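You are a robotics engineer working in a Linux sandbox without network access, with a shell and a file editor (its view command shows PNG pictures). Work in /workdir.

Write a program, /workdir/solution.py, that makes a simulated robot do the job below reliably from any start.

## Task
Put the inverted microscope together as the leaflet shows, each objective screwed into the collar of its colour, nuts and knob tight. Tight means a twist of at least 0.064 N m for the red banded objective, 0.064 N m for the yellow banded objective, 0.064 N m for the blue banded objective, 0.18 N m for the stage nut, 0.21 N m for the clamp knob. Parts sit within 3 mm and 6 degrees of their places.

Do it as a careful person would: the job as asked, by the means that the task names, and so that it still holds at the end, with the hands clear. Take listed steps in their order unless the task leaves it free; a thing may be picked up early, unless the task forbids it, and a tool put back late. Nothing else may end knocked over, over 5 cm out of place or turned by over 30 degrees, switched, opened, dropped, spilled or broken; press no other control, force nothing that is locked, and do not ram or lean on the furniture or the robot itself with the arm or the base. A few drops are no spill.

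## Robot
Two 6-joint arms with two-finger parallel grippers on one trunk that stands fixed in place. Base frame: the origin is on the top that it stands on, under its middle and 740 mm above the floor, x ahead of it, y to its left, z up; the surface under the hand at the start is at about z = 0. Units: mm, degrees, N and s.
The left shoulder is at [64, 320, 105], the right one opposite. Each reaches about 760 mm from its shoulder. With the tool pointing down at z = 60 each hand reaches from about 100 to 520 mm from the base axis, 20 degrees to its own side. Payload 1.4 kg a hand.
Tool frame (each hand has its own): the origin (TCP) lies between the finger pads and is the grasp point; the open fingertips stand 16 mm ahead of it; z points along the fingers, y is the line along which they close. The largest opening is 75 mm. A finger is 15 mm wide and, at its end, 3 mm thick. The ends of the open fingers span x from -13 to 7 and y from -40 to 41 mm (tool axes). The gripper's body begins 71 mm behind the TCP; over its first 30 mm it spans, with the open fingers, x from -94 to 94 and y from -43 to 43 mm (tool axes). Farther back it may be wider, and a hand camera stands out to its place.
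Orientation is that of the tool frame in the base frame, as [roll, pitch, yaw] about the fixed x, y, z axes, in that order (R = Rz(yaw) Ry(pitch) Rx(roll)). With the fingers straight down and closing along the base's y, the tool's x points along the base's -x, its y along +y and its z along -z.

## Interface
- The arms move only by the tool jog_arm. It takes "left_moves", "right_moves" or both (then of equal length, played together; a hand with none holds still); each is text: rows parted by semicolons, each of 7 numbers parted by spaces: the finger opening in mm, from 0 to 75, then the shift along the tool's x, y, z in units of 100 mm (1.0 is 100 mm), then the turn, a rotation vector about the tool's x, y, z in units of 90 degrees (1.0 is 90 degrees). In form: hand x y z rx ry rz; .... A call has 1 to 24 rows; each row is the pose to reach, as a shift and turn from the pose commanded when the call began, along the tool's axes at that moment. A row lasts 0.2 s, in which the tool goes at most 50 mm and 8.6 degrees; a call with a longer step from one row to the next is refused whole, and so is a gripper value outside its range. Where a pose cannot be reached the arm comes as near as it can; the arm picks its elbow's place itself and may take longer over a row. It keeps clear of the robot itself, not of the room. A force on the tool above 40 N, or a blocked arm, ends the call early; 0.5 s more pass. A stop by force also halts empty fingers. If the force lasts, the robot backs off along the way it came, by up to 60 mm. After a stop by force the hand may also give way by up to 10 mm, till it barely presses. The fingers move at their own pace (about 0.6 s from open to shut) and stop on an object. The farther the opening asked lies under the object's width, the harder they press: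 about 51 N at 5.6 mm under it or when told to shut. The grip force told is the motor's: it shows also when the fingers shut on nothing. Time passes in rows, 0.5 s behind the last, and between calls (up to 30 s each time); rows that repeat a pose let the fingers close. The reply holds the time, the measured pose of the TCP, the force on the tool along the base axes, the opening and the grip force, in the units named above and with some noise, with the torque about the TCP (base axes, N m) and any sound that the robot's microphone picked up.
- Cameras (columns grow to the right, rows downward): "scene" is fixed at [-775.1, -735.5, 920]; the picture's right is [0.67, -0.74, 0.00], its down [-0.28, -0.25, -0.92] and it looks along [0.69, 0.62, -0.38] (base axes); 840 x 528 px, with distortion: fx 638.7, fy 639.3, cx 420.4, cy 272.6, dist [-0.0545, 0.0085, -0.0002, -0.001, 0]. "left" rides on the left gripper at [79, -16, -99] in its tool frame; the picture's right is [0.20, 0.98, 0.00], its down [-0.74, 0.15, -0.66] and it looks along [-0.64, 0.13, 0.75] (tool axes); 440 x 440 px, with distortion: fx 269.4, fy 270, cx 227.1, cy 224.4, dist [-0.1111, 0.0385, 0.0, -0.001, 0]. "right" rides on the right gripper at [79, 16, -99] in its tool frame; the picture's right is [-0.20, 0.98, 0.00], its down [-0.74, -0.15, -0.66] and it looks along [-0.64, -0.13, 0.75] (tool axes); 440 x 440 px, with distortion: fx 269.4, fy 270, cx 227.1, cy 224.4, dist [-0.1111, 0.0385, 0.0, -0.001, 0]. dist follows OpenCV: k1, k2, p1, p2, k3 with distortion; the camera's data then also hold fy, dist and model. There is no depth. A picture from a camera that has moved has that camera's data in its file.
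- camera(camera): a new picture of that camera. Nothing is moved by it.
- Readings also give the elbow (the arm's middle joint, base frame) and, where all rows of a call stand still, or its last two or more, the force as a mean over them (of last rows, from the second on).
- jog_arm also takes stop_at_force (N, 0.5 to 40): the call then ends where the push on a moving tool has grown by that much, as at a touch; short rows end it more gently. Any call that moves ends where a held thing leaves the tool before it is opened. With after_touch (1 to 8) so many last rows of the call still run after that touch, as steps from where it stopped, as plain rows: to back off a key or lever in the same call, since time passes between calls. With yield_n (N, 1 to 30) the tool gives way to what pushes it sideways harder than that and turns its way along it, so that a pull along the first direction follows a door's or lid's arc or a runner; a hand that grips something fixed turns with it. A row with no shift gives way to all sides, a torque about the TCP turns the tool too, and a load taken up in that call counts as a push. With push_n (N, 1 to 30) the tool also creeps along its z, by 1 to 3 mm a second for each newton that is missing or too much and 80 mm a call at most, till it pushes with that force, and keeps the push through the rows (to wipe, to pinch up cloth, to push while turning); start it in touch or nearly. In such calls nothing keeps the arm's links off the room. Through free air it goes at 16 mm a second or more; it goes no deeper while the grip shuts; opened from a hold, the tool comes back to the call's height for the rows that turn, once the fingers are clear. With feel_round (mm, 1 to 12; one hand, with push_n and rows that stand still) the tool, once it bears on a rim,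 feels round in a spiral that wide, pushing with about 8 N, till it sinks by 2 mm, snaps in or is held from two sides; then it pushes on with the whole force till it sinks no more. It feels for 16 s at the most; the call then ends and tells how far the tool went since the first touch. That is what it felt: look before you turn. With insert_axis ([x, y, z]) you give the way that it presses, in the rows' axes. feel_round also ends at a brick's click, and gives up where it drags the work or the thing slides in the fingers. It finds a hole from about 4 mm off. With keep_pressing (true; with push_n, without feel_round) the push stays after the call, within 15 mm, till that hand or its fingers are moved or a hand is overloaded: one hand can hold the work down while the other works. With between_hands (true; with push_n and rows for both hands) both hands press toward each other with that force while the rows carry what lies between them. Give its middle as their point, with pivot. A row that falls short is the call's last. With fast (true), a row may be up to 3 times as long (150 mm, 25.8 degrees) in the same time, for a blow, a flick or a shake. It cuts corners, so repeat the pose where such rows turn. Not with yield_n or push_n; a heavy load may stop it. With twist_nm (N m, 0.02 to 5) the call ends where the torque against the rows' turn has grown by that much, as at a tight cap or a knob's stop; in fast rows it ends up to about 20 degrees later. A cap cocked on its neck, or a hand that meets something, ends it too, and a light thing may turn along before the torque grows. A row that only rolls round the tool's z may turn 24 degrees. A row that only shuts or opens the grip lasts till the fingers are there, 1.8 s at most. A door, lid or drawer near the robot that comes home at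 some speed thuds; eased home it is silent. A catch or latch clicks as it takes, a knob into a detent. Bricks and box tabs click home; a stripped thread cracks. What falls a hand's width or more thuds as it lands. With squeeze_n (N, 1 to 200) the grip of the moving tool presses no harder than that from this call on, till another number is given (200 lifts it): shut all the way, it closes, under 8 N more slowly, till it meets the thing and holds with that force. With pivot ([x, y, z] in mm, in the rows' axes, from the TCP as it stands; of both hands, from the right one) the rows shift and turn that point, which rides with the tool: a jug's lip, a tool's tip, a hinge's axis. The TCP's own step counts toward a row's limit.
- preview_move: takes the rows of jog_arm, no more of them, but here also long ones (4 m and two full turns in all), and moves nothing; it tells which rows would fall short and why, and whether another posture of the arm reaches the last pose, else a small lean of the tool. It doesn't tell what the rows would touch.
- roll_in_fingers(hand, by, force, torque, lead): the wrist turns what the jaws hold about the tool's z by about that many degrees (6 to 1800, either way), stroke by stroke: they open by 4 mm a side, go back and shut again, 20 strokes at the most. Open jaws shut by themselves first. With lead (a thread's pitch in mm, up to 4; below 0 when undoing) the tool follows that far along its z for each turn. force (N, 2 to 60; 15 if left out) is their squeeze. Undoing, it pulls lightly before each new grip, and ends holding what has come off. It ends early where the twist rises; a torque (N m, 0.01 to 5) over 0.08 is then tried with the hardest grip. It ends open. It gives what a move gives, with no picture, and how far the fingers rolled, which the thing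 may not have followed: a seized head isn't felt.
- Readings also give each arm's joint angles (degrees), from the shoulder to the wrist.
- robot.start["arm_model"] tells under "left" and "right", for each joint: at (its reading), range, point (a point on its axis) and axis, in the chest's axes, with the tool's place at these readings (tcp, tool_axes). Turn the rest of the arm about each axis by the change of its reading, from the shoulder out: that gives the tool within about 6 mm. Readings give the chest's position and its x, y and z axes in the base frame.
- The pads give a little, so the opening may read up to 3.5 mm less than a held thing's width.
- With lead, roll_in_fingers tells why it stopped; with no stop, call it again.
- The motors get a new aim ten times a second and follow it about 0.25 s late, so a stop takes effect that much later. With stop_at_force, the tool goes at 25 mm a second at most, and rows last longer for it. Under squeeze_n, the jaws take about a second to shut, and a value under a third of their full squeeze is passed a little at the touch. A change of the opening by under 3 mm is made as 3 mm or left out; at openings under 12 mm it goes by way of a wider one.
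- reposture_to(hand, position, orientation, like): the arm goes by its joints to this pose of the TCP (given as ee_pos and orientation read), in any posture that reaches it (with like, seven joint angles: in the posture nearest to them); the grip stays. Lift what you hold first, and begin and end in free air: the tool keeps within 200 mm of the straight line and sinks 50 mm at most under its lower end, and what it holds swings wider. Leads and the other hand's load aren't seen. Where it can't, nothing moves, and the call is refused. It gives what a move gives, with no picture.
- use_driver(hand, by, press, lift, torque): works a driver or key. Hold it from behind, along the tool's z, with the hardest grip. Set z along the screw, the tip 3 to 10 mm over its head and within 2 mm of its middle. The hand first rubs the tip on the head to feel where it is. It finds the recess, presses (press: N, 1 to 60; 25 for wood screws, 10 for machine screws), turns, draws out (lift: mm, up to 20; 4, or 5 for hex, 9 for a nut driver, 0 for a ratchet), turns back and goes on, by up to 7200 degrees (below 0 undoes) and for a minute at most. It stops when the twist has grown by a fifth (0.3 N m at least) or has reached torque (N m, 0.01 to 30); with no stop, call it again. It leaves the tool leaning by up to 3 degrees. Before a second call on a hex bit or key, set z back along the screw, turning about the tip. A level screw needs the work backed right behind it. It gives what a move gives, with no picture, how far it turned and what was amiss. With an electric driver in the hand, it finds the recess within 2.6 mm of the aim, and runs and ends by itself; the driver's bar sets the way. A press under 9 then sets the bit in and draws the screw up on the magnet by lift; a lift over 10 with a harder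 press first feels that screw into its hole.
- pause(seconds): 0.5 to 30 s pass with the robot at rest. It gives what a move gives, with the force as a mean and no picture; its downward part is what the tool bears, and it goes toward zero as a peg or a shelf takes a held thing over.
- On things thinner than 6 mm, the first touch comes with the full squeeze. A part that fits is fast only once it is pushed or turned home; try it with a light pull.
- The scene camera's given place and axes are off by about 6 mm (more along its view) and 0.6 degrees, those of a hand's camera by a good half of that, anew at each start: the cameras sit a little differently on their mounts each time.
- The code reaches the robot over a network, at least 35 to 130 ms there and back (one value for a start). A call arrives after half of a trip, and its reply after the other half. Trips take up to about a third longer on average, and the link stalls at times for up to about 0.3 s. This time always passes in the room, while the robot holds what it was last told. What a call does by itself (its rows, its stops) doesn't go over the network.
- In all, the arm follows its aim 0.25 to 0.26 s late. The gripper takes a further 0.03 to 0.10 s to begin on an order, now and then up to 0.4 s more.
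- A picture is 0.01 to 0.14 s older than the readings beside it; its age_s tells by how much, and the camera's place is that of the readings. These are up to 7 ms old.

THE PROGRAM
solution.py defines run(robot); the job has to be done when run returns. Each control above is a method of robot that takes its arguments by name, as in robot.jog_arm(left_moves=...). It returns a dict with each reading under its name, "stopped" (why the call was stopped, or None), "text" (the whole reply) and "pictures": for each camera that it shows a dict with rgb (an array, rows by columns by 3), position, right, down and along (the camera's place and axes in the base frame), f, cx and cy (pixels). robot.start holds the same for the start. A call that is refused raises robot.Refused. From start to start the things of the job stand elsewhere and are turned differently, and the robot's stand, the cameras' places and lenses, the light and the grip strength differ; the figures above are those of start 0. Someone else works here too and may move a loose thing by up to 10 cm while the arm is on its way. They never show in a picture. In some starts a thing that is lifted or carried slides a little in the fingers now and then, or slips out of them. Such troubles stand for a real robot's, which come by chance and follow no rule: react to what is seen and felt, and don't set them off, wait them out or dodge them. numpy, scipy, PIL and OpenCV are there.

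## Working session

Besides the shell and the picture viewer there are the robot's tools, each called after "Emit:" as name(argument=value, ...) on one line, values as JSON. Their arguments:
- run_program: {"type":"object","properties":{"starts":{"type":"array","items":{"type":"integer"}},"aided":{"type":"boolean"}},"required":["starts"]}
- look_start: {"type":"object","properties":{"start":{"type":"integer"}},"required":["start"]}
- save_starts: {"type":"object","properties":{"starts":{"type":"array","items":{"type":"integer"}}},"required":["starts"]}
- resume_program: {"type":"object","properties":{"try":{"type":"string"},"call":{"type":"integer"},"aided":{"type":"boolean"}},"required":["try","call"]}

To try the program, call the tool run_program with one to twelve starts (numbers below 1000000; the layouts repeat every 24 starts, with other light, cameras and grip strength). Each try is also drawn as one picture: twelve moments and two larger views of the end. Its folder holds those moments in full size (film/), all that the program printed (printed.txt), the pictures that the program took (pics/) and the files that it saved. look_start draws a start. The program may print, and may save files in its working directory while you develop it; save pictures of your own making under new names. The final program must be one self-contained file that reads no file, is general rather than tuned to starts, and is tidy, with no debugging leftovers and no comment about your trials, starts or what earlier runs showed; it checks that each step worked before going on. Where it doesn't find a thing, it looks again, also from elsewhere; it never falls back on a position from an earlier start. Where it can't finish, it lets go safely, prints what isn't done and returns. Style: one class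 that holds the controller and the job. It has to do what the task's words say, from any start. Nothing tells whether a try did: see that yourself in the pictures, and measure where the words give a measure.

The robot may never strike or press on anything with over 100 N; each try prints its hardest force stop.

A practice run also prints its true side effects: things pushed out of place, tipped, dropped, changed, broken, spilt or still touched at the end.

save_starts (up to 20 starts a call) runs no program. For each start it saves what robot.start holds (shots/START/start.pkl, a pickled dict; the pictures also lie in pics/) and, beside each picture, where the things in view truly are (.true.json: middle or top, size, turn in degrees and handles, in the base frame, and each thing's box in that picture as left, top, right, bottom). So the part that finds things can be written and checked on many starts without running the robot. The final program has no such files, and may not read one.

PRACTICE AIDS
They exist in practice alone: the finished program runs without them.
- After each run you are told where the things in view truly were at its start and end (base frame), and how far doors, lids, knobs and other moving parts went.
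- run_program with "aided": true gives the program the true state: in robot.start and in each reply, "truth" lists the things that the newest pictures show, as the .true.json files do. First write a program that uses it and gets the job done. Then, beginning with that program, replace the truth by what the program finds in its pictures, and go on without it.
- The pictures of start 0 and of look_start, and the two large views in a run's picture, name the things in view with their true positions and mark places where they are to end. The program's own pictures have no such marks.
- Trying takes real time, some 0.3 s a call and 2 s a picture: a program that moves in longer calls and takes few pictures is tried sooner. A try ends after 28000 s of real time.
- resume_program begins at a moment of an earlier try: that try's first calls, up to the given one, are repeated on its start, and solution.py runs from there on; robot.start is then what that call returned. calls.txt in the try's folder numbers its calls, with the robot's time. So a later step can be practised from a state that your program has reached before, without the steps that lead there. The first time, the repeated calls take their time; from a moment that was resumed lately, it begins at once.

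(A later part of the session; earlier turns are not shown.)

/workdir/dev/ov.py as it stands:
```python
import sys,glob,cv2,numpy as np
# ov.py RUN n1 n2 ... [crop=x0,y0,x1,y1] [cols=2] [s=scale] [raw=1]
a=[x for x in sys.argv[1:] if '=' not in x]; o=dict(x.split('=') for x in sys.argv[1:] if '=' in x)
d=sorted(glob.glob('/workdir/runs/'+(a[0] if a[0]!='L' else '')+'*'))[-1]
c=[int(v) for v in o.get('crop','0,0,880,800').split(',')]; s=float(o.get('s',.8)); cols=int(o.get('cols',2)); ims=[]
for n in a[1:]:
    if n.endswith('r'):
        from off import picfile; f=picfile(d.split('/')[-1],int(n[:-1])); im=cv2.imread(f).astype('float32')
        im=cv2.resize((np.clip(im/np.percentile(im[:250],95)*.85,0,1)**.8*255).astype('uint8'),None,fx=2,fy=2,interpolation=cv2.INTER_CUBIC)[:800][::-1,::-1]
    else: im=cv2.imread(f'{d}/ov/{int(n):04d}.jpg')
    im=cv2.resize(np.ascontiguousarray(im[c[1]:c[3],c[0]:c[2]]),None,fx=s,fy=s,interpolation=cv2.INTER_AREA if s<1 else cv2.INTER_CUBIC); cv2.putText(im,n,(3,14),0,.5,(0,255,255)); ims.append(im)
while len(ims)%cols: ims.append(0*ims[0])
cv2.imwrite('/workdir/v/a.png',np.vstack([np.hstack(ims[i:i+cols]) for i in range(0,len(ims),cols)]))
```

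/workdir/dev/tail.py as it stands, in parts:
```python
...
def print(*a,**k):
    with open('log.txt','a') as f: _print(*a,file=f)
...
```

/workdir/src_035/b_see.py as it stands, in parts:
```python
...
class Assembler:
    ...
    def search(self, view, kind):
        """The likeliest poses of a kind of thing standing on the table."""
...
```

```bash
cd /workdir; awk '/^\[10[0-9] /,0' runs/035_start3/log.txt | cut -c1-220 | head -50; ls runs/035_start3/ov runs/035_start3/ck | tr '\n' ' '; python3 dev/ov.py 035_start3 107 133 135 cols=3 s=0.6 2>&1 | tail -2
```

```text
[101 242s] look left 639/861 s11 stand77 nosepiece52 red55 nut61 arm83 condenser65 housing77 eyepiece77
[102 242s] slip red objective [ 0.   -0.    2.36 -0.   -0.   -0.06] 1.23
[102 242s] look left 41/50 s0 red62
[102 242s] inspected [-0.19 -0.26  1.8   0.08  0.18 -0.  ] 0.62
[102 242s] CK red objective done
[102 242s] plan yellow objective left cost 14.68 pitch 14 width 22.5 [65. 37. 75. 53.  0.  1.]
[102 242s] travel left [[ -1. -23. 115.  69.  -3.   5.] [ 65.  36.  60.  68.   0.   1.]] 1 [45.   42.77] 20
[104 248s] look left 238/276 s2 yellow63 knob84 eyepiece77 eyecup73
[106 252s] look left 376/438 s4 yellow64 knob85 eyepiece76 eyecup79
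[109 257s] gripped 21.1 22.5 [ 1.6   0.6   0.31  0.07  0.36 -0.15] 51.0
   [110] TEXT ['stopped in row 6 (left hand): the held thing left the tool; the commanded pose is now the measured one']
[110 259s] forget yellow objective
[110 259s] CK TROUBLE a part slipped out of the fingers
Trouble: a part slipped out of the fingers.
[113 263s] travel left [[ 65.  38.  52.  75.   0.   2.] [ 36.  17.  85.  59. -24.  51.]] 1 [45. 45.] 20
[115 268s] look left 319/370 s14 condenser81 housing79 eyepiece69 eyecup86
[115 268s] travel left [[ 36.  17.  84.  60. -24.  50.] [ 35. -12. 104.  66.   2. -13.] [ 39. -28. 123.  77.  27. -75.]] 4 [45. 45.] 20
[118 276s] look left 123/156 s3 blue75 ring61 knob26 eyepiece68
[118 276s] travel left [[ 39. -28. 124.  75.  26. -74.] [ 11. -31. 114.  84.  19. -71.] [-49. -21. 113.  83.   3. -23.] [-62. -14. 116.  76.  -0. -24.]] 91 [45. 45.] 20
[122 287s] look left 326/418 s10 stand74 nosepiece53 plate80 filter68
[122 287s] travel left [[-62. -14. 116.  76.  -0. -24.] [-43.  18.  78.  58. -14.  26.]] 1 [45. 45.] 20
[124 292s] look left 250/294 s8 plate90 dish68 pillar72 arm77
[124 292s] travel left [[-44.  18.  78.  59. -14.  25.] [-21.  27.  74.  68.   9. -43.]] 1 [45. 45.] 20
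[126 297s] look left 89/101 s7 nut78 housing80
[126 297s] travel left [[-21.  28.  74.  67.   8. -42.] [-63. -19. 114.  74.  -8.  34.]] 1 [45. 45.] 20
[128 304s] look left 295/351 s4 plate75 dish70 pillar80 arm77
[128 304s] travel left [[-64. -19. 113.  74.  -8.  33.] [-59.  20.  74.  70.  -9.  28.]] 1 [45. 45.] 20
[130 309s] look left 283/333 s4 plate83 dish75 pillar80 arm74 filter61
[130 309s] travel left [[-59.  20.  75.  69.  -9.  28.] [ 34.  21.  67.  78.   6. -25.]] 1 [45. 45.] 20
[133 316s] look left 380/466 s3 ring77 knob31 condenser72 housing78 eyepiece68 eyepiece73 eyecup79 eyecup77
[133 316s] travel left [[ 34.  21.  67.  78.   6. -24.] [ 64.  16.  88.  58.  -1.   5.]] 1 [45. 45.] 20
[135 320s] look left 232/265 s4 blue69 ring69 knob25 eyepiece73 eyecup82 eyecup83
[135 320s] forget clamp knob
[135 320s] FOUND clamp knob 0.87 [195.75 691.45   0.  ] []
[135 320s] FOUND yellow objective on its side 0.58 [247.42 662.27  59.85] ['yellow objective 0.46', 'clamp knob 0.87', 'yellow objective on its side 0.58']
[135 320s] CK TROUBLE there is no grip for the yellow objective on its side
Trouble: there is no grip for the yellow objective on its side.
[137 327s] travel left [[ 64.  17.  88.  58.  -0.   4.] [ 69.  28.  74.  66.   7. -27.]] 1 [45.   44.32] 20
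[139 330s] look left 277/324 s7 yellow~60 blue77 knob86 eyepiece69 eyecup75
[139 330s] CK TROUBLE there is no grip for the yellow objective on its side
Trouble: there is no grip for the yellow objective on its side.
[141 334s] CK TROUBLE there is no grip for the yellow objective on its side
Trouble: there is no grip for the yellow objective on its side.
[143 339s] CK TROUBLE there is no grip for the yellow objective on its side
Trouble: there is no grip for the yellow objective on its side.
[145 343s] CK TROUBLE there is no grip for the yellow objective on its side
Trouble: there is no grip for the yellow objective on its side.
[147 347s] CK TROUBLE there is no grip for the yellow objective on its side
Trouble: there is no grip for the yellow objective on its side.
[149 352s] CK TROUBLE there is no grip for the yellow objective on its side
runs/035_start3/ck: 102.pkl 110.pkl 135.pkl 139.pkl 141.pkl 143.pkl 145.pkl 147.pkl 149.pkl 27.pkl 41.pkl 51.pkl 62.pkl 71.pkl 95.pkl  runs/035_start3/ov: 0009.jpg 0011.jpg 0013.jpg 0016.jpg 0018.jpg 0020.jpg 0022.jpg 0024.jpg 0027.jpg 0030.jpg 0032.jpg 0036.jpg 0041.jpg 0043.jpg 0047.jpg 0051.jpg 0054.jpg 0056.jpg 0059.jpg 0062.jpg 0064.jpg 0067.jpg 0071.jpg 0073.jpg 0075.jpg 0083.jpg 0099.jpg 0101.jpg 0102.jpg 0104.jpg 0106.jpg 0115.jpg 0118.jpg 0122.jpg 0124.jpg 0126.jpg 0128.jpg 0130.jpg 0133.jpg 0135.jpg 0139.jpg                                        ~~^^^^^^^^^^^^^^^^^^^^^
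TypeError: 'NoneType' object is not subscriptable
```

```bash
cd /workdir; awk '/plan lamp arm/,/TROUBLE the lamp arm is not/' runs/035_start4/log.txt | cut -c1-200 | head -120
```

```text
[562 1182s] plan lamp arm left cost 29.66 pitch 50 width 35.7 [-45.  43.  78.  11.  13. -15.]
[562 1182s] travel right [[ 65.  29.  40.  62.  16. -20.] [-31. -15.  94.  78.  -1.  -4.]] 1 [42.51 80.  ] 20
[564 1189s] travel left [[ 93. -14.  93.  79.   1.  -4.] [-26.  22.  83.  29.  21. -24.] [-45.  40.  68.  24.  13. -15.]] 35 [80.   22.79] 20
[568 1198s] look left 152/159 s3 arm84
[570 1203s] look left 127/148 s1 arm70
[573 1207s] gripped 35.0 35.7 [ 2.01  0.51 -0.37 -0.15  0.57 -0.2 ] 53.1
[575 1209s] look left 110/145 s3 arm73
[575 1209s] in hand [ 1.89  0.07 -1.14 -0.82  0.87 -0.63] 35.0 [ 0.7  0.  -4.2]
[575 1209s] travel left [[-45.  41.  68.  23.  12. -15.] [-58. -14.  85.  73.  39. -46.] [-57. -27.  97.  76.  38. -45.]] 31 [16.72 20.83] 20
[578 1217s] look left 202/319 s37 plate89 pillar52 arm66
[578 1217s] CK lamp arm brought
[580 1219s] look left 272/383 s14 plate79 ring81 pillar55 arm74
[580 1219s] lined [-1.33  0.91 28.8  -0.01  0.32  1.35]
[581 1222s]   above [-1.21  0.36 24.76 -0.12  0.35  0.44] [-0.4 -1.2  0.8]
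[582 1224s] pecked [0. 0. 0.] [-0.03 -0.28 17.74 -0.11  0.37 -0.15] [ 0.5 -1.3  0.1]
[583 1226s] pressed [-0.57  0.62 16.01  0.21 -0.54  0.08] [-4.4  0.2  6.4] [ 2.47 -0.57  1.71 -0.17  0.09  0.08]
[584 1227s] pressed [ 0.32  1.32 14.39  0.79 -0.26 -0.01] [-5.2  2.8 10.6] [ 5.59 -0.27  2.98 -0.36  0.9   0.25]
[585 1227s] look left 245/363 s27 plate70 ring63 pillar52 arm69
[585 1227s] seen [-0.53  1.28 15.73  0.17 -0.41 -0.  ]
[588 1231s] look left 265/365 s31 plate53 ring77 pillar69 arm74
[588 1231s] lined [ 2.5   2.29 28.98 -0.66 -0.47  0.08]
[589 1234s]   above [-0.47 -2.53 24.96 -0.45  0.21 -0.39] [-0.6 -0.3 -0.9]
[590 1236s] pecked [0. 0. 0.] [-0.89  1.   18.59  0.23  0.2   0.23] [-2.1  0.5  4.7]
[591 1237s] pressed [-0.33  1.68 16.48  0.73 -0.17  0.26] [-4.7  0.6  8.6] [ 4.02 -1.06  0.26  0.38  0.99  0.23]
[592 1239s] pressed [-0.57  3.33 15.44  1.44 -0.72  0.45] [-3.8  1.1 12.7] [ 8.62 -1.71  0.25  0.27  2.47  1.  ]
[593 1239s] slip lamp arm [ 0.16 -0.08 -1.97  0.02  2.11  0.  ] 1.24
[593 1239s] look left 227/348 s22 plate75 ring69 pillar51 arm67
[593 1239s] seen [-0.77  1.96 16.09 -2.68 -0.48  0.01]
[596 1243s] look left 251/337 s23 plate83 ring81 pillar70 arm68
[596 1243s] lined [ 2.42  1.58 28.68 -0.09 -0.17  0.4 ]
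[597 1246s]   above [-0.66 -0.82 24.52  0.02  0.04  0.18] [ 0.6 -0.6  0.5]
[598 1248s] pecked [-1.12 -0.07 -0.  ] [-1.38  1.09 18.96  0.72 -0.24  0.48] [-1.5 -0.3  2.2]
[599 1249s] pressed [ 0.38  0.8  18.07  0.91  0.27  0.14] [-2.8  1.6  6.5] [ 5.9  -0.96 -0.3   0.51  1.66  0.22]
[600 1251s] pressed [-0.1   1.08 16.76  0.81 -0.13  0.45] [-2.6  2.5  5.6] [ 9.92 -0.99 -0.05  0.78  2.5   0.53]
[601 1253s] pressed [-0.69  2.47 15.25  1.14 -0.84  0.66] [-7.9  2.3 10.7] [14.41 -1.75 -1.09  0.84  3.69  1.53]
[602 1253s] slip lamp arm [-0.59 -0.01 -0.44 -0.01  0.33 -0.01] 1.18
[602 1253s] look left 183/297 s31 plate61 ring76 pillar49 arm66
[602 1253s] seen [-0.83  1.36 15.68 -2.47 -0.72  0.23]
[605 1257s] look left 194/284 s26 plate80 pillar65 arm62
[605 1257s] lined [ 1.31  1.01 27.89 -0.46 -0.18  0.09]
[606 1259s]   above [-0.33  0.5  23.72 -0.23 -0.28  0.13] [-0.1 -0.6  0.9]
[607 1261s] pecked [ 1.22 -0.59 -0.  ] [-0.02  1.29 19.64  0.55  0.29  0.2 ] [-2.8  0.5  5.5]
[608 1262s] pressed [ 0.36  2.52 17.94  0.95 -0.06  0.3 ] [-5.4  1.2  7. ] [ 4.5  -0.52  1.55  0.52  1.53 -0.05]
[609 1264s] pressed [-0.14  4.57 17.35  1.17 -0.34  0.19] [-8.   1.7 10.9] [ 9.56 -1.2   0.97  0.48  2.72  0.27]
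[610 1264s] slip lamp arm [ 0.39  0.01 -1.12  0.07  1.51  0.04] 1.13
[610 1264s] look left 194/306 s25 plate65 pillar54 arm58
[610 1264s] seen [-0.39  2.1  17.09 -2.63 -0.12 -0.25]
[613 1268s] look left 204/297 s13 plate77 pillar59 arm58
[613 1268s] lined [ 2.97  1.82 29.13 -0.43 -0.03  0.22]
[614 1271s]   above [-2.28  0.06 23.95 -0.05  0.43  0.28] [ 0.2 -0.3  1.5]
[615 1272s] pecked [-0.26  1.19  0.01] [-1.06  0.44 19.44  0.26 -0.03 -0.21] [-1.6  0.2  2.2]
[616 1274s] pressed [-0.26 -0.25 17.67  0.76 -0.43  0.07] [ 0.9  1.3 -2.2] [ 4.21  1.02  1.45 -0.34  1.04  0.3 ]
[617 1276s] pressed [-1.08  1.08 16.5   0.78 -0.91  0.57] [-9.7  0.7  8.3] [ 8.03  1.03  1.93 -0.22  1.89  1.31]
[618 1278s] pressed [-1.28  2.42 15.97  1.06 -0.42  0.68] [-13.3   2.3  15.6] [12.92  1.04  1.42  0.21  3.    1.91]
[619 1278s] far lamp arm 0.32 0.53 0.13 0.24 [-0.16  0.72 -1.29  0.68 -0.    0.12]
[619 1278s] look left 157/271 s19 plate60 pillar61 arm48
[619 1278s] seen [-0.97  3.58 15.1   2.11 -0.6   0.36]
[622 1282s] look left 187/309 s12 plate76 pillar62 arm49
[622 1282s] lined [ 1.17  1.01 29.34  0.59 -0.41  0.4 ]
[623 1285s]   above [ 2.54 -2.56 24.49 -0.05  0.23  0.09] [-0.4 -1.1 -1.4]
[624 1287s] pecked [-1.28 -1.19 -0.01] [ 0.91  0.18 20.07  0.46 -0.45  0.55] [-1.3 -2.   2. ]
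[625 1288s] pressed [ 1.23  1.47 19.89  1.27 -0.59  0.3 ] [-0.5 -0.2  5.5] [ 7.36 -0.4  -0.36  0.29  1.83  1.18]
[626 1290s] pressed [ 0.94  1.72 18.8   0.87 -0.47  0.47] [-0.3  0.7  3.2] [11.83 -0.6  -1.2   0.48  2.73  1.76]
[627 1292s] pressed [ 1.6   2.   17.41  0.97 -0.65  0.61] [-1.1  1.4  8.4] [16.09 -0.11 -2.61  0.73  3.76  2.55]
[628 1294s] pressed [ 2.53  0.61 17.23  1.27 -0.69  0.41] [1.6 2.4 8.2] [20.7   1.31 -2.41  0.8   5.09  3.25]
[629 1296s] pressed [ 0.87  1.66 16.94  1.18 -0.83  0.84] [-0.1  1.7 11.1] [25.75  1.27 -3.07  1.16  6.34  4.29]
[630 1296s] look left 142/238 s9 plate14 pillar67 arm52
[630 1296s] seen [ 1.66  1.76 16.96  1.28 -1.19  0.58]
[633 1300s] look left 193/306 s6 plate80 pillar62 arm50
[633 1300s] lined [-2.44  1.43 30.85  0.54 -0.07  0.32]
[634 1302s]   above [-2.8   0.93 24.57 -0.3   0.25  0.03] [ 0.  -0.7  1. ]
[635 1304s] pecked [ 2.44  0.43 -0.  ] [ 0.27  2.65 19.01 -0.3   0.04 -0.22] [-0.2  0.3  0.8]
[636 1306s] pressed [ 1.84  6.73 19.16  1.71 -0.92  0.61] [-0.8  1.   3.2] [ 6.88  2.87 -1.28 -0.06  1.47  0.87]
[637 1308s] pressed [ 0.09  6.51 18.46  1.21 -0.9   0.79] [1.  0.5 0.1] [11.98  3.36 -2.89  0.24  2.77  1.94]
[638 1310s] pressed [ 1.21  5.6  17.72  1.11 -0.94  0.5 ] [ 2.4 -0.3  5.1] [16.67  4.96 -3.98  0.27  3.96  2.92]
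[639 1312s] pressed [ 0.73  5.3  17.17  0.92 -1.    0.71] [1.8 1.4 4.3] [21.44  6.27 -4.76  0.46  4.95  4.08]
[640 1314s] pressed [ 0.43  4.66 16.74  1.29 -0.46  0.4 ] [2.6 1.9 6.7] [25.97  7.27 -5.13  0.66  6.29  4.56]
[641 1316s] pressed [-1.05  5.18 16.26  1.39 -0.46  0.8 ] [ 0.6  0.6 10.7] [30.65  7.23 -5.84  1.13  7.73  5.25]
[642 1316s] look left 158/269 s57 plate67 pillar66 arm50
[642 1316s] seen [ 0.51  6.1  17.75  1.77 -1.07  0.79]
[645 1321s] look left 182/303 s22 plate69 pillar61 arm50
[645 1321s] lined [-1.22  2.35 26.7   0.25  0.5   0.54]
[646 1323s]   above [ 0.53 -1.98 24.3  -0.05 -0.17 -0.47] [ 0.6 -0.5 -0.5]
[647 1325s] pecked [-2.38  0.77  0.01] [ 0.47 -1.31 20.63  0.25 -0.47  0.28] [-0.9 -0.6  2.5]
[650 1327s] look left 194/313 s9 plate76 pillar66 arm49
[650 1327s] lined [ 1.17 -0.52 29.1  -0.04 -0.2   0.37]
[651 1330s]   above [-0.43  0.5  24.31 -0.29  0.08  0.63] [-0.9 -1.  -0.3]
[652 1332s] pecked [ 0.91 -1.74 -0.01] [ 3.27  1.25 20.57  0.32  0.06 -0.24] [-1.1  0.3  1. ]
[655 1334s] look left 200/313 s10 plate74 pillar73 arm49
[655 1334s] lined [ 2.65  0.49 29.44  0.46  0.09 -0.56]
[656 1337s]   above [-2.76  1.13 25.34 -0.03  0.1   0.03] [-0.2 -1.5 -0.1]
[657 1339s] pecked [1.3  1.83 0.  ] [-1.    0.38 18.21 -0.12  0.16 -0.38] [-0.2 -1.1  0.9]
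[658 1341s] pressed [-0.25  2.73 16.3   0.51 -1.15  0.01] [-5.7  0.7  6.6] [ 3.01  2.09  0.86 -0.78  0.43  0.71]
[659 1342s] pressed [-0.48  3.3  15.92  1.18 -0.52  0.27] [-11.8   3.   13.8] [ 7.65  3.41  1.14 -0.76  1.66  1.21]
[660 1342s] look left 168/264 s19 plate68 pillar59 arm54
[660 1342s] seen [-1.55  3.76 16.3   1.46 -0.98  0.21]
[663 1346s] look left 185/304 s10 plate72 pillar65 arm49
[663 1346s] lined [-0.29  0.47 26.43  0.18  0.19  0.3 ]
[664 1348s]   above [ 2.62 -2.38 24.45 -0.14 -0.04 -0.15] [-0.9 -0.2 -2.5]
[665 1350s] pecked [-3.09 -0.91  0.  ] [ 2.32 -2.97 20.91  0.26 -0.47  0.03] [-0.7 -0.5  2.6]
[668 1353s] look left 187/308 s7 plate74 pillar63 arm48
[668 1353s] lined [-0.94 -0.62 27.76 -0.1   0.19  0.08]
[669 1356s]   above [ 0.97  1.61 25.09 -0.1   0.07  0.08] [-2.  -0.3 -1. ]
[670 1358s] pecked [ 3.34 -0.66 -0.01] [ 0.4   3.7  19.28 -0.09  0.36  0.04] [-1.1 -0.4  0.5]
[671 1359s] pressed [ 0.26  7.09 19.4   1.43 -0.93  0.43] [-0.1 -0.2  4.7] [ 6.99 -0.57 -0.59  0.14  1.39  0.61]
[672 1361s] pressed [ 2.05  6.45 17.75  1.01 -0.56  0.54] [1.2 1.6 2.4] [10.95  0.75 -1.85  0.38  2.45  1.27]
[673 1363s] pressed [ 1.38  6.27 17.43  1.33 -1.08  0.65] [2.1 0.8 6.7] [15.85  1.47 -2.48  0.49  3.88  2.4 ]
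[674 1366s] pressed [ 0.6   7.11 16.86  1.41 -0.64  0.86] [-0.8  1.  11. ] [20.89  1.53 -3.99  0.99  5.36  3.25]
[675 1366s] look left 143/233 s2 plate19 pillar68 arm51
[675 1366s] seen [ 0.54  7.41 15.94  1.6  -0.96  0.68]
[678 1370s] look left 182/306 s9 plate75 pillar63 arm48
[678 1370s] lined [-0.17  1.87 28.25  0.18  0.41  0.19]
[679 1372s]   above [-0.76 -1.54 25.91  0.01 -0.45 -0.06] [ 0.4 -0.9  0. ]
[680 1374s] pecked [-1.75  2.01  0.01] [-3.22 -1.47 20.63  0.51 -0.28  0.3 ] [-0.8 -0.6  2.6]
[683 1377s] look left 185/303 s5 plate74 pillar66 arm48
[683 1377s] lined [-2.06  0.21 27.35  0.23  0.09  0.26]
[684 1380s]   above [ 3.53 -1.96 24.7  -0.17  0.28 -0.26] [ 0.9  0.3 -0.9]
[685 1382s] pecked [-0.96 -2.37 -0.  ] [ 1.49  1.04 20.65  0.53 -0.42  0.39] [-2.5 -0.9  2.4]
[686 1383s] CK TROUBLE the lamp arm does not find its seat
Trouble: the lamp arm does not find its seat.
```

```bash
cd /workdir; cat dev/ov.py; python3 dev/ov.py 035_start4 580 585 593 619 642 683 cols=3 s=0.6 2>&1 | tail -2; grep -E "plan lamp arm|lamp arm (done|brought|relayed)" runs/03[25]_start*/log.txt | cut -c1-150
```

```text
import sys,glob,cv2,numpy as np
# ov.py RUN n1 n2 ... [crop=x0,y0,x1,y1] [cols=2] [s=scale] [raw=1]
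a=[x for x in sys.argv[1:] if '=' not in x]; o=dict(x.split('=') for x in sys.argv[1:] if '=' in x)
d=sorted(glob.glob('/workdir/runs/'+(a[0] if a[0]!='L' else '')+'*'))[-1]
c=[int(v) for v in o.get('crop','0,0,880,800').split(',')]; s=float(o.get('s',.8)); cols=int(o.get('cols',2)); ims=[]
for n in a[1:]:
    if n.endswith('r'):
        from off import picfile; f=picfile(d.split('/')[-1],int(n[:-1])); im=cv2.imread(f).astype('float32')
        im=cv2.resize((np.clip(im/np.percentile(im[:250],95)*.85,0,1)**.8*255).astype('uint8'),None,fx=2,fy=2,interpolation=cv2.INTER_CUBIC)[:800][::-1,::-1]
    else: im=cv2.imread(f'{d}/ov/{int(n):04d}.jpg')
    im=cv2.resize(np.ascontiguousarray(im[c[1]:c[3],c[0]:c[2]]),None,fx=s,fy=s,interpolation=cv2.INTER_AREA if s<1 else cv2.INTER_CUBIC); cv2.putText(im,n,(3,14),0,.5,(0,255,255)); ims.append(im)
while len(ims)%cols: ims.append(0*ims[0])
cv2.imwrite('/workdir/v/a.png',np.vstack([np.hstack(ims[i:i+cols]) for i in range(0,len(ims),cols)]))
runs/032_start10/log.txt:[528 1113s] plan lamp arm left cost 24.42 pitch 45 width 35.7 [-41.  52.  60.  25.   9.  -9.]
runs/032_start10/log.txt:[541 1139s] CK lamp arm brought
runs/032_start10/log.txt:[559 1166s] CK lamp arm done
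runs/032_start11/log.txt:[513 1094s] plan lamp arm left cost 32.6 pitch 40 width 22.6 [-38.  53.  56.  42. -27.  41.]
runs/032_start11/log.txt:[523 1123s] plan lamp arm left cost 34.29 pitch 40 width 22.6 [-38.  53.  56.  42. -27.  41.]
runs/032_start11/log.txt:[526 1131s] plan lamp arm left cost 31.49 pitch 40 width 22.6 [-38.  53.  56.  42. -27.  41.]
runs/032_start11/log.txt:[529 1140s] plan lamp arm left cost 32.4 pitch 40 width 22.6 [-38.  53.  56.  42. -27.  41.]
runs/032_start11/log.txt:[532 1148s] plan lamp arm left cost 30.17 pitch 40 width 22.6 [-38.  53.  56.  42. -27.  41.]
runs/032_start11/log.txt:[535 1157s] plan lamp arm left cost 32.56 pitch 40 width 22.6 [-38.  53.  56.  42. -27.  41.]
runs/032_start12/log.txt:[463 1065s] plan lamp arm left cost 29.77 pitch 45 width 35.7 [-56.  45.  68.  33.  35. -41.]
runs/032_start12/log.txt:[476 1090s] CK lamp arm brought
runs/032_start12/log.txt:[489 1110s] CK lamp arm done
runs/032_start14/log.txt:[490 1065s] plan lamp arm left cost 27.33 pitch 45 width 35.7 [-56.  50.  62.  30.  28. -34.]
runs/032_start14/log.txt:[502 1091s] CK lamp arm brought
runs/032_start14/log.txt:[523 1127s] CK lamp arm done
runs/032_start4/log.txt:[557 1156s] plan lamp arm left cost 29.43 pitch 50 width 35.7 [-45.  44.  77.  11.  13. -15.]
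runs/032_start4/log.txt:[573 1191s] CK lamp arm brought
runs/032_start5/log.txt:[537 1148s] plan lamp arm left cost 28.98 pitch 50 width 35.7 [-54.  49.  66.  30.  39. -35.]
runs/032_start5/log.txt:[553 1182s] CK lamp arm brought
runs/032_start5/log.txt:[566 1202s] CK lamp arm done
runs/032_start6/log.txt:[547 1167s] plan lamp arm left cost 27.99 pitch 50 width 35.7 [-54.  29. 101.   0.  14. -11.]
runs/032_start6/log.txt:[561 1200s] CK lamp arm brought
runs/032_start6/log.txt:[574 1220s] CK lamp arm done
runs/032_start9/log.txt:[549 1187s] plan lamp arm left cost 30.95 pitch 40 width 22.6 [-38.  50.  62.  38. -21.  27.]
runs/032_start9/log.txt:[560 1212s] CK lamp arm brought
runs/032_start9/log.txt:[567 1220s] CK lamp arm relayed
runs/032_start9/log.txt:[567 1220s] plan lamp arm left cost 25.89 pitch 50 width 35.7 [-54.   7. 133.  -4.  10.  -9.]
runs/032_start9/log.txt:[579 1244s] CK lamp arm brought
runs/032_start9/log.txt:[592 1263s] CK lamp arm done
runs/035_start11/log.txt:[540 1182s] plan lamp arm right cost 44.92 pitch 14 width 22.6 [ 28.  44.  66.  62.  11. -68.]
runs/035_start11/log.txt:[552 1210s] CK lamp arm brought
runs/035_start11/log.txt:[559 1222s] CK lamp arm relayed
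runs/035_start11/log.txt:[559 1222s] plan lamp arm left cost 29.18 pitch 50 width 35.7 [-61.   5. 134.  -8.   6.  -3.]
runs/035_start11/log.txt:[574 1259s] CK lamp arm brought
runs/035_start11/log.txt:[587 1278s] CK lamp arm done
runs/035_start13/log.txt:[533 1190s] plan lamp arm left cost 27.98 pitch 40 width 22.6 [-34.  53.  57.  33. -17.  22.]
runs/035_start13/log.txt:[544 1215s] CK lamp arm brought
runs/035_start13/log.txt:[551 1226s] CK lamp arm relayed
runs/035_start13/log.txt:[551 1226s] plan lamp arm left cost 25.48 pitch 40 width 35.7 [-75.  25. 101.  19.  20. -25.]
runs/035_start13/log.txt:[563 1250s] CK lamp arm brought
runs/035_start13/log.txt:[577 1271s] CK lamp arm done
runs/035_start15/log.txt:[509 1126s] plan lamp arm left cost 25.08 pitch 45 width 35.7 [-49.  49.  63.  29.  22. -24.]
runs/035_start15/log.txt:[520 1148s] CK lamp arm brought
runs/035_start15/log.txt:[582 1241s] CK lamp arm done
runs/035_start16/log.txt:[511 1104s] plan lamp arm left cost 28.28 pitch 50 width 35.7 [-60.  51.  60.  35.  38. -41.]
runs/035_start16/log.txt:[524 1129s] CK lamp arm brought
runs/035_start16/log.txt:[632 1290s] CK lamp arm done
runs/035_start17/log.txt:[484 1086s] plan lamp arm left cost 31.26 pitch 45 width 22.6 [-35.  44.  75.  19. -25.  28.]
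runs/035_start17/log.txt:[498 1123s] CK lamp arm brought
runs/035_start17/log.txt:[505 1135s] CK lamp arm relayed
runs/035_start17/log.txt:[505 1135s] plan lamp arm left cost 32.05 pitch 50 width 35.7 [ 59.   3. 135.  -7.  25. -21.]
runs/035_start17/log.txt:[518 1163s] CK lamp arm brought
runs/035_start17/log.txt:[531 1183s] CK lamp arm done
runs/035_start18/log.txt:[464 1029s] plan lamp arm left cost 27.49 pitch 50 width 35.7 [-51.  50.  64.  19.  27. -27.]
runs/035_start18/log.txt:[477 1053s] CK lamp arm brought
runs/035_start18/log.txt:[508 1101s] CK lamp arm done
runs/035_start19/log.txt:[499 1096s] plan lamp arm right cost 46.86 pitch 35 width 35.7 [20. 43. 70. 32.  1. -2.]
runs/035_start19/log.txt:[517 1140s] CK lamp arm brought
runs/035_start19/log.txt:[524 1151s] CK lamp arm relayed
runs/035_start19/log.txt:[524 1151s] plan lamp arm left cost 26.88 pitch 45 width 35.7 [-63.  26. 103.  15.  24. -26.]
runs/035_start19/log.txt:[537 1184s] CK lamp arm brought
runs/035_start19/log.txt:[550 1203s] CK lamp arm done
runs/035_start4/log.txt:[562 1182s] plan lamp arm left cost 29.66 pitch 50 width 35.7 [-45.  43.  78.  11.  13. -15.]
runs/035_start4/log.txt:[578 1217s] CK lamp arm brought
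runs/035_start4/log.txt:[691 1394s] CK lamp arm brought
runs/035_start4/log.txt:[698 1405s] plan lamp arm left cost 28.15 pitch 50 width 35.7 [-61.  14. 123.  -6.   3.  -8.]
runs/035_start4/log.txt:[707 1421s] plan lamp arm left cost 27.9 pitch 50 width 35.7 [-60.  18. 118.  -6.   2.  -6.]
runs/035_start4/log.txt:[719 1442s] CK lamp arm brought
runs/035_start4/log.txt:[828 1605s] CK lamp arm brought
runs/035_start4/log.txt:[836 1615s] plan lamp arm left cost 28.31 pitch 50 width 35.7 [-59.  15. 122.  -6.  -7.   1.]
runs/035_start4/log.txt:[848 1638s] CK lamp arm brought
runs/035_start4/log.txt:[950 1787s] CK lamp arm brought
runs/035_start4/log.txt:[957 1798s] plan lamp arm left cost 27.88 pitch 50 width 35.7 [-62.  16. 120.  -6.  -1.  -4.]
runs/035_start4/log.txt:[966 1814s] plan lamp arm left cost 27.78 pitch 50 width 35.7 [-62.  20. 115.  -5.  -2.  -3.]
runs/035_start4/log.txt:[978 1837s] CK lamp arm brought
runs/035_start4/log.txt:[1055 1950s] CK lamp arm done
runs/035_start5/log.txt:[508 1109s] plan lamp arm left cost 29.13 pitch 50 width 35.7 [-54.  49.  66.  31.  39. -35.]
runs/035_start5/log.txt:[523 1144s] CK lamp arm brought
runs/035_start5/log.txt:[555 1193s] CK lamp arm done
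```

View /workdir/v/a.png

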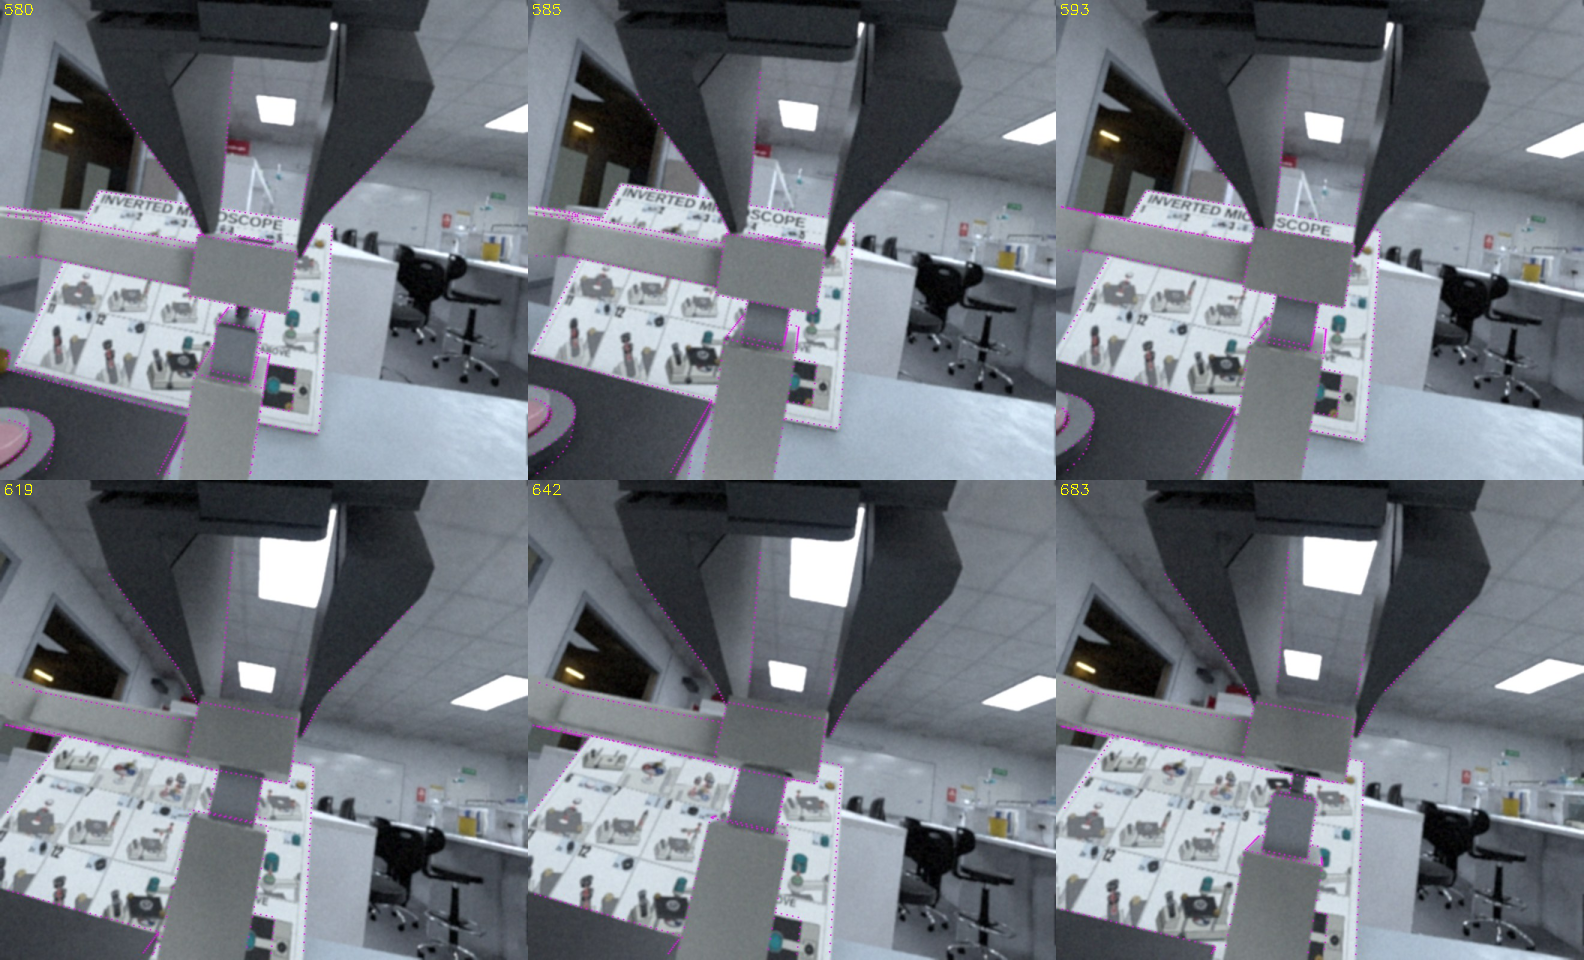

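```bash
cd /workdir; sed -n 306,320p src/a_head.py; for s in 11 13 17 19 5 18; do echo == $s; tac runs/035_start$s/log.txt | awk '/CK lamp arm done/{f=1} f{print} /CK lamp arm brought/{if(f)exit}' | tac | grep -vE "look|above" | cut -d' ' -f3- | cut -c1-120; done
```

```text
    'eyecup': model(lathe((16.4, 0, BLACK), (16.4, 12, BLACK, SOFT), (19, 14.4, BLACK), (19, 20, BLACK),
                          (15.5, 20, BLACK, SOFT), (14.3, 18.2, BLACK), (13, 12, BLACK, SOFT), (13, .7))),
}


# ---------------------------------------------------------------- the arms

# Each joint's place in the frame before it, and its axis: heading, shoulder,
# elbow, wrist pitch, wrist side, roll.
JOINTS = [((0, 0, 0), Z), ((20, 0, 105), Y), ((0, 0, 264), Y), ((-60, 0, 245), Y), ((0, 0, 74), -X), ((0, 0, 0), Z)]
TOOL = pose((44, 0, 165.9))
LIMITS = np.array([(-140, 140), (-86, 116), (5, 172), (-86, 86), (-85, 85), (-115, 115)])
MIDDLE = np.array([0, 20, 90, 60, 0, 0])

# An arm's errors, as slices of its share of the filter's state: a small shift
== 11
CK lamp arm brought
lined [ 1.34 -0.38 30.47 -0.5   0.66  1.07]
pecked [0. 0. 0.] [-0.51  0.59 18.15  0.01 -0.24 -0.04] [-0.5 -1.1 -0.4]
pressed [ 0.86 -0.09 13.1   0.11  0.01 -0.42] [-0.5  1.6 -1. ] [ 0.25  0.18 -0.34 -0.48  0.11 -0.09]
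pressed [-0.59  0.97  8.06 -0.07  0.2   0.01] [-2.6  0.7 -0.4] [ 0.81 -0.29 -1.12 -0.34  0.02 -0.24]
pressed [ 0.77 -0.85  3.19 -0.19  0.21 -0.28] [ 0.3  0.7 -0.3] [ 0.55  0.56 -0.43 -0.43 -0.16 -0.58]
pressed [-0.2   0.7  -0.52  0.38 -0.46  0.14] [-3.   0.9  3.2] [ 1.73  0.08 -0.08 -0.6   0.22 -0.13]
seen [-0.19  1.16 -0.75  0.39 -0.41  0.03]
slip lamp arm [-0.   -0.   -2.14 -0.    0.    0.07] 1.24
inspected [ 0.25  0.05 -1.    0.38 -1.27  0.31] 0.7
CK lamp arm done
== 13
CK lamp arm brought
lined [-0.73 -1.48 27.23 -0.82 -0.04  0.11]
pecked [0. 0. 0.] [ 0.19  0.32 17.39  0.03  0.17 -0.17] [ 1.3 -0.8  0.2]
pressed [ 0.14  0.81 12.62  0.23  0.02 -0.1 ] [ 1.5 -1.9  0.2] [ 0.5   0.41 -0.95 -0.04  0.26 -0.33]
pressed [ 0.08  0.65  8.73  0.32 -0.13  0.06] [ 1.7 -1.8 -0.8] [ 1.57  0.38 -0.47 -0.09  0.58 -0.19]
pressed [ 0.64  0.61  4.11  0.31 -0.13  0.27] [-0.6 -0.1 -2.3] [ 2.17  0.96 -0.52 -0.01  0.89  0.11]
pressed [-0.65  1.65  0.6   0.31  0.02  0.3 ] [-0.9 -0.5 -0.6] [ 4.28  0.33 -0.44  0.2   1.2   0.33]
pressed [-0.52  0.77 -1.89  0.22 -0.06  0.03] [ 1.3 -2.4  1.8] [ 4.84 -0.21 -0.87  0.19  1.42  0.39]
seen [-0.29  0.66 -1.09  0.33 -0.1   0.08]
slip lamp arm [ 0.    0.   -1.48  0.   -0.    0.13] 1.17
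inspected [ 0.5   0.03 -0.66 -0.28 -1.29 -0.15] 0.7
CK lamp arm done
== 17
CK lamp arm brought
lined [-1.56 -0.6  29.29 -0.27  0.72 -0.12]
pecked [0. 0. 0.] [ 0.55 -0.25 19.16  0.03  0.07 -0.2 ] [-0.6 -0.7  2.5]
pressed [ 0.09 -0.17 12.75 -0.18  0.18 -0.14] [ 0.1  1.6 -3. ] [-0.44  0.74  0.09 -0.1  -0.16 -0.41]
pressed [-0.3  -0.05  7.73 -0.16 -0.06  0.16] [-0.9 -1.5  0.4] [-0.4   0.4   0.05 -0.02 -0.31 -0.27]
pressed [ 0.52 -0.88  3.12 -0.26 -0.07 -0.04] [ 0.5 -0.1  0. ] [-0.57  0.91  0.87 -0.09 -0.57 -0.24]
pressed [ 0.03  0.56  0.1   0.29 -0.78 -0.1 ] [-4.2  0.   6.6] [ 1.35  0.55  1.86 -0.65 -0.28  0.31]
seen [-0.01  0.88 -0.34 -0.31 -0.73 -0.3 ]
slip lamp arm [ 0.   -0.   -1.46 -0.   -0.    0.05] 1.17
inspected [ 0.37 -0.03 -0.73  0.16 -1.53 -0.07] 0.72
CK lamp arm done
== 19
CK lamp arm brought
lined [-2.35 -0.22 28.33 -0.8   0.21  0.25]
pecked [0. 0. 0.] [ 0.96 -0.52 18.48  0.13 -0.07 -0.02] [ 1.1 -1.4  0.7]
pressed [-0.46  0.29 12.9   0.23 -0.08  0.19] [-3.   1.3 -3.3] [-0.37  0.45  0.14  0.03  0.37  0.22]
pressed [-0.67  0.42  8.    0.23 -0.07  0.19] [-1.1  1.1  0.2] [-0.13 -0.2  -0.08  0.12  0.59  0.4 ]
pressed [-0.3   0.26  3.71 -0.07  0.02  0.15] [-1.4 -0.2  0.5] [ 0.6  -0.5   0.21  0.24  0.52  0.5 ]
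pressed [ 0.42  0.39 -0.42  0.12 -0.2   0.05] [-0.8 -0.1  1.4] [ 1.46 -0.2   0.54  0.14  0.64  0.67]
seen [ 0.08  0.88 -0.99  0.31 -0.16  0.07]
inspected [-0.12  0.12 -0.67  0.51  0.09 -0.02] 0.57
CK lamp arm done
== 5
CK lamp arm brought
lined [-1.26 -1.23 28.71 -0.42  0.27  0.33]
pecked [0. 0. 0.] [-0.1   0.96 18.95  0.22  0.02  0.11] [-0.4 -0.4  2. ]
pressed [-0.81  1.97 18.17  0.81 -0.09  0.33] [-4.6  2.5  6.4] [ 5.25 -1.4   1.19  0.38  1.    0.35]
pressed [-0.09  2.5  15.91  0.91 -0.1   0.23] [-6.5  2.3  7.3] [ 8.5  -1.75  1.08  0.58  1.89  0.6 ]
pressed [ 0.28  2.57 15.19  1.09 -0.26  0.18] [-9.2  0.8 12.6] [12.93 -1.9   1.78  0.64  2.97  0.94]
seen [ 0.87  1.57 17.43  0.06  0.13  0.15]
lined [ 1.73  2.02 27.84 -0.54  0.28  0.24]
pecked [0. 0. 0.] [-0.11  0.04 19.02  0.48 -0.45 -0.02] [-1.3 -1.2  3.8]
pressed [-0.87  1.07 17.77  0.66 -0.15 -0.22] [-7.5  1.5  8.6] [ 3.59 -1.63  2.02 -0.45  1.12  0.38]
pressed [-0.03  1.95 15.44  0.65  0.13  0.2 ] [-8.6  2.7  7. ] [ 6.69 -1.83  2.21 -0.16  1.76  0.41]
pressed [ 0.22  2.28 14.92  1.18 -0.28  0.41] [-9.9  3.4 12.4] [11.18 -2.    3.13  0.09  2.94  0.88]
seen [-0.23  1.81 16.74 -0.11 -0.11 -0.07]
far lamp arm 0.42 0.82 0.22 0.59 [ 0.09 -0.44  0.13 -2.6  -0.26 -0.04]
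lined [ 1.7   0.51 28.79 -2.36 -0.64 -0.44]
pecked [-1.11 -0.12  0.  ] [-0.22 -0.61 18.99  0.13  0.06  0.02] [ 1. -1.  1.]
pressed [-0.63 -0.41 14.37  0.03  0.17  0.29] [-1.2 -0.8  0.7] [ 1.67 -1.09 -0.16  0.4   0.14 -0.03]
pressed [ 0.05 -0.77  9.74  0.19 -0.19  0.08] [-0.7 -0.3 -0.4] [ 2.03 -1.27 -0.25  0.38  0.32  0.18]
pressed [-0.11 -0.42  6.33  0.46 -0.36  0.22] [-1.8  0.5  0.5] [ 3.43 -1.77  0.07  0.42  0.77  0.62]
pressed [ 0.31 -0.05  2.75  0.39 -0.03  0.34] [-1.7  0.8  3.1] [ 5.14 -1.68  0.05  0.72  1.16  0.83]
pressed [-0.29  0.2   0.28  0.39 -0.09  0.45] [-3.9 -0.8  5.1] [ 7.61 -2.26  0.24  1.08  1.53  1.15]
seen [-0.32  0.39  0.09  0.53 -0.06  0.03]
slip lamp arm [ 0.   -0.   -1.57  0.   -0.    0.04] 1.2
inspected [-0.42 -0.15 -0.66  0.65 -1.2  -0.86] 0.5
CK lamp arm done
== 18
CK lamp arm brought
lined [-1.12 -0.85 29.41 -0.2   0.07  0.46]
pecked [ 0.  0. -0.] [-0.09  0.09 19.8   0.71  0.05 -0.02] [-2.1  0.   5.9]
pressed [-0.52  2.29 18.31  0.82 -0.    0.2 ] [-4.7  0.4  5.3] [ 5.1  -0.38  1.98  0.13  1.52  0.08]
pressed [ 0.15  2.09 15.78  0.53 -0.21  0.28] [-4.4  0.6  6.9] [ 8.15 -0.18  1.94  0.21  2.06  0.42]
pressed [ 0.73  3.21 14.17  1.17 -0.63  0.43] [-4.7  1.2 10.8] [12.38  0.5   1.67  0.12  3.24  1.17]
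slip lamp arm [-1.08  0.13 -2.62  0.01  6.99 -0.08] 1.31
far lamp arm 0.43 0.53 0.24 0.32 [-0.41  0.11 -0.74 -4.13  0.51  0.66]
seen [ -0.17  -1.56  16.53 -10.83  -0.74   0.27]
lined [ 1.92  0.22 25.92 -0.48 -0.13 -0.32]
pecked [ 0.  0. -0.] [-0.68  0.86 20.69  0.78 -0.05  0.09] [-3.   0.1  3. ]
lined [ 0.59  1.9  29.19  1.31  0.17 -0.05]
pecked [-1.11 -0.17  0.01] [-0.77 -1.22 17.82 -0.03  0.12  0.39] [-0.3  1.3 -0.7]
pressed [-0.37 -1.64 13.5  -0.15  0.25  0.16] [-0.2  0.3  3.8] [ 0.24 -1.02  0.66  0.66 -0.15 -0.08]
pressed [-1.06 -0.34 11.38  0.35 -0.5   0.24] [-4.3 -0.8  8.2] [ 3.2  -2.33  1.39  0.64  0.21  0.46]
pressed [-0.73 -0.37  6.96  0.7   0.04  0.31] [-5.6  1.2  8.6] [ 3.82 -3.13  1.27  0.92  0.9   0.57]
pressed [-0.34 -0.11  4.84  0.61 -0.1   0.24] [-9.  -0.1 11.5] [ 6.69 -3.46  1.81  1.08  1.52  0.77]
seen [-0.17  0.1   5.44  0.75 -0.31 -0.01]
pressed [-0.08 -0.13  1.92  0.02 -0.02  0.16] [-11.6   0.4  10.1] [ 8.04 -3.49  0.94  1.16  1.53  0.93]
seen [-0.06  0.27  2.49 -0.11 -0.18  0.07]
pressed [ 0.1  -0.12  0.15  0.32  0.07  0.12] [-9.2  0.8 12.8] [10.15 -3.05  0.54  1.28  1.81  0.98]
seen [ 0.08  0.27  0.07  0.09 -0.    0.02]
far lamp arm 0.4 0.44 0.22 0.28 [ 0.23 -0.08  0.11 -0.83 -1.23 -0.35]
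inspected [ 0.15 -0.09  0.58  0.35 -0.42 -0.53] 0.47
CK lamp arm done
```

```bash
cd /workdir; grep -n -A9 "'lamp pillar': model" src/a_head.py; cat dev/ins.py; python3 - <<'EOF'
import re,glob,collections
T=collections.defaultdict(list)
for d in sorted(glob.glob('runs/035_start*')):
    cur=None;n=0;p=0
    for l in open(d+'/log.txt'):
        m=re.search(r'CK (.*) brought',l)
        if m: cur=m.group(1);n=0;p=0
        if 'pecked' in l: n+=1
        if cur and (re.search(r'CK (.*) (done|on thread)',l) or 'TROUBLE' in l):
            T[re.sub(r' \d','',cur)].append(str(n)+('!' if 'TROUBLE' in l else '')); cur=None
for k,v in T.items(): print(k,' '.join(v))
EOF
```

```text
291:    'lamp pillar': model(block(-13, 13, 16, 0, 146, CREAM), block(-8.15, 8.15, 11.05, 146, 165.3, STEEL),
292-                         lathe((3, 165.3, STEEL, SOFT), (3, 180.3, STEEL, SOFT), (0, 181))),
293-    'lamp arm': model(lathe((26, 0, CREAM), (26, 16.3, CREAM), (15.7, 16.3, CREAM), (15.7, 0), frame=LAMP_RING),
294-                      block(-89, -17.85, 11.3, 1, 15.7, CREAM, 'ab'),
295-                      block(-17.85, 17.85, 19.7, 0, 22, CREAM, hole=(8.2, 11.2))),
296-    'clamp knob': nut_model(16, 16, BLACK),
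297-    'condenser': model(lathe((11.7, 0, BLACK), (14.75, 3.8, BLACK, SOFT), (14.75, 7.4, STEEL), (14.75, 10.75, BLACK),
298-                             (14.75, 36.2, BLACK, SOFT), (19.85, 36.2, BLACK), (19.85, 48, BLACK), (16.3, 48, BLACK),
299-                             (16.3, 42.3, BLACK, SOFT), (10.75, 42.3, STEEL), (0, 42.3))),
300-    'light filter': model(lathe((15.35, 0, GREEN), (15.85, 1, GREEN, SOFT), (15.85, 12.5, GREEN, SOFT),
import sys,re,glob,collections
T=collections.defaultdict(list)
for d in sorted(glob.glob(f'/workdir/runs/{sys.argv[1]}*')):
    cur=None
    for l in open(d+'/log.txt'):
        m=re.search(r'CK (.*) brought',l)
        v=lambda:[[float(x) for x in g.split()] for g in re.findall(r'\[([-\d. e+]+)\]',l.split(']',1)[1])]
        if m: cur=[d.split('start')[1]+':']; T[re.sub(r' \d','',m[1])].append(cur)
        elif cur is None: pass
        elif ' pecked ' in l: cur.append(f'k{v()[1][2]:.0f}')
        elif ' seen ' in l and '  seen' not in l: cur.append(f'P{v()[0][2]:.0f}')
        elif ' eased ' in l: cur.append(f'E{v()[0][2]:.0f}')
        elif ' inspected ' in l: cur.append(f'={v()[0][2]:.1f}/{l.split()[-1][1:]}' if v() else '=?')
        elif ' plan ' in l: cur=None
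for k,c in T.items():
    if len(sys.argv)<3 or re.search(sys.argv[2],k): print(k,'|',' '.join(''.join(x[:14])+('..' if len(x)>14 else '') for x in c))
nosepiece 1 1 1 1 1 1 1 1 1 1
red objective 1 1 1 1 3 1 1 1 1 1
yellow objective 1 1 1 1 1 1 1 1 1
blue objective 1 2 1 1 1 1 2 1 2
stage plate 1 1 1 1 1 1 1 2 1
stage nut 1 1 1 1 1 1 1 1 1 1 1 1 2 1 2 1 1 1
dish ring 1 2 1 1 1 1 1 1 1
culture dish 1 1 1 1 1 1 1 1 1
lamp pillar 2 1 1 1 1 1 1 2 2
lamp arm 1 1 8 11 1 3 1 14! 0! 14! 14! 0! 8 3
clamp knob 1 1 1 3 1 1 1 1 2
condenser 1 1 1 1 1 1 1 1 1
light filter 1 1 1 1 1 1 1 1 3
lamp housing 1 1 1 1 1 1 1 1 1
eyepiece 1 1 1 1 1 1 1 1 1 1 1 1 1 1 1 1 1 1
eyecup 1 2 1 1 1 1 3 1 1 2 1 1 1 1 1 2 1 1
```

```bash
cd /workdir; python3 dev/ov.py 035_start4 580r 580 683r 683 cols=2 s=2.4 crop=280,360,560,700 2>&1 | tail -2
```

```text
(no output)
```

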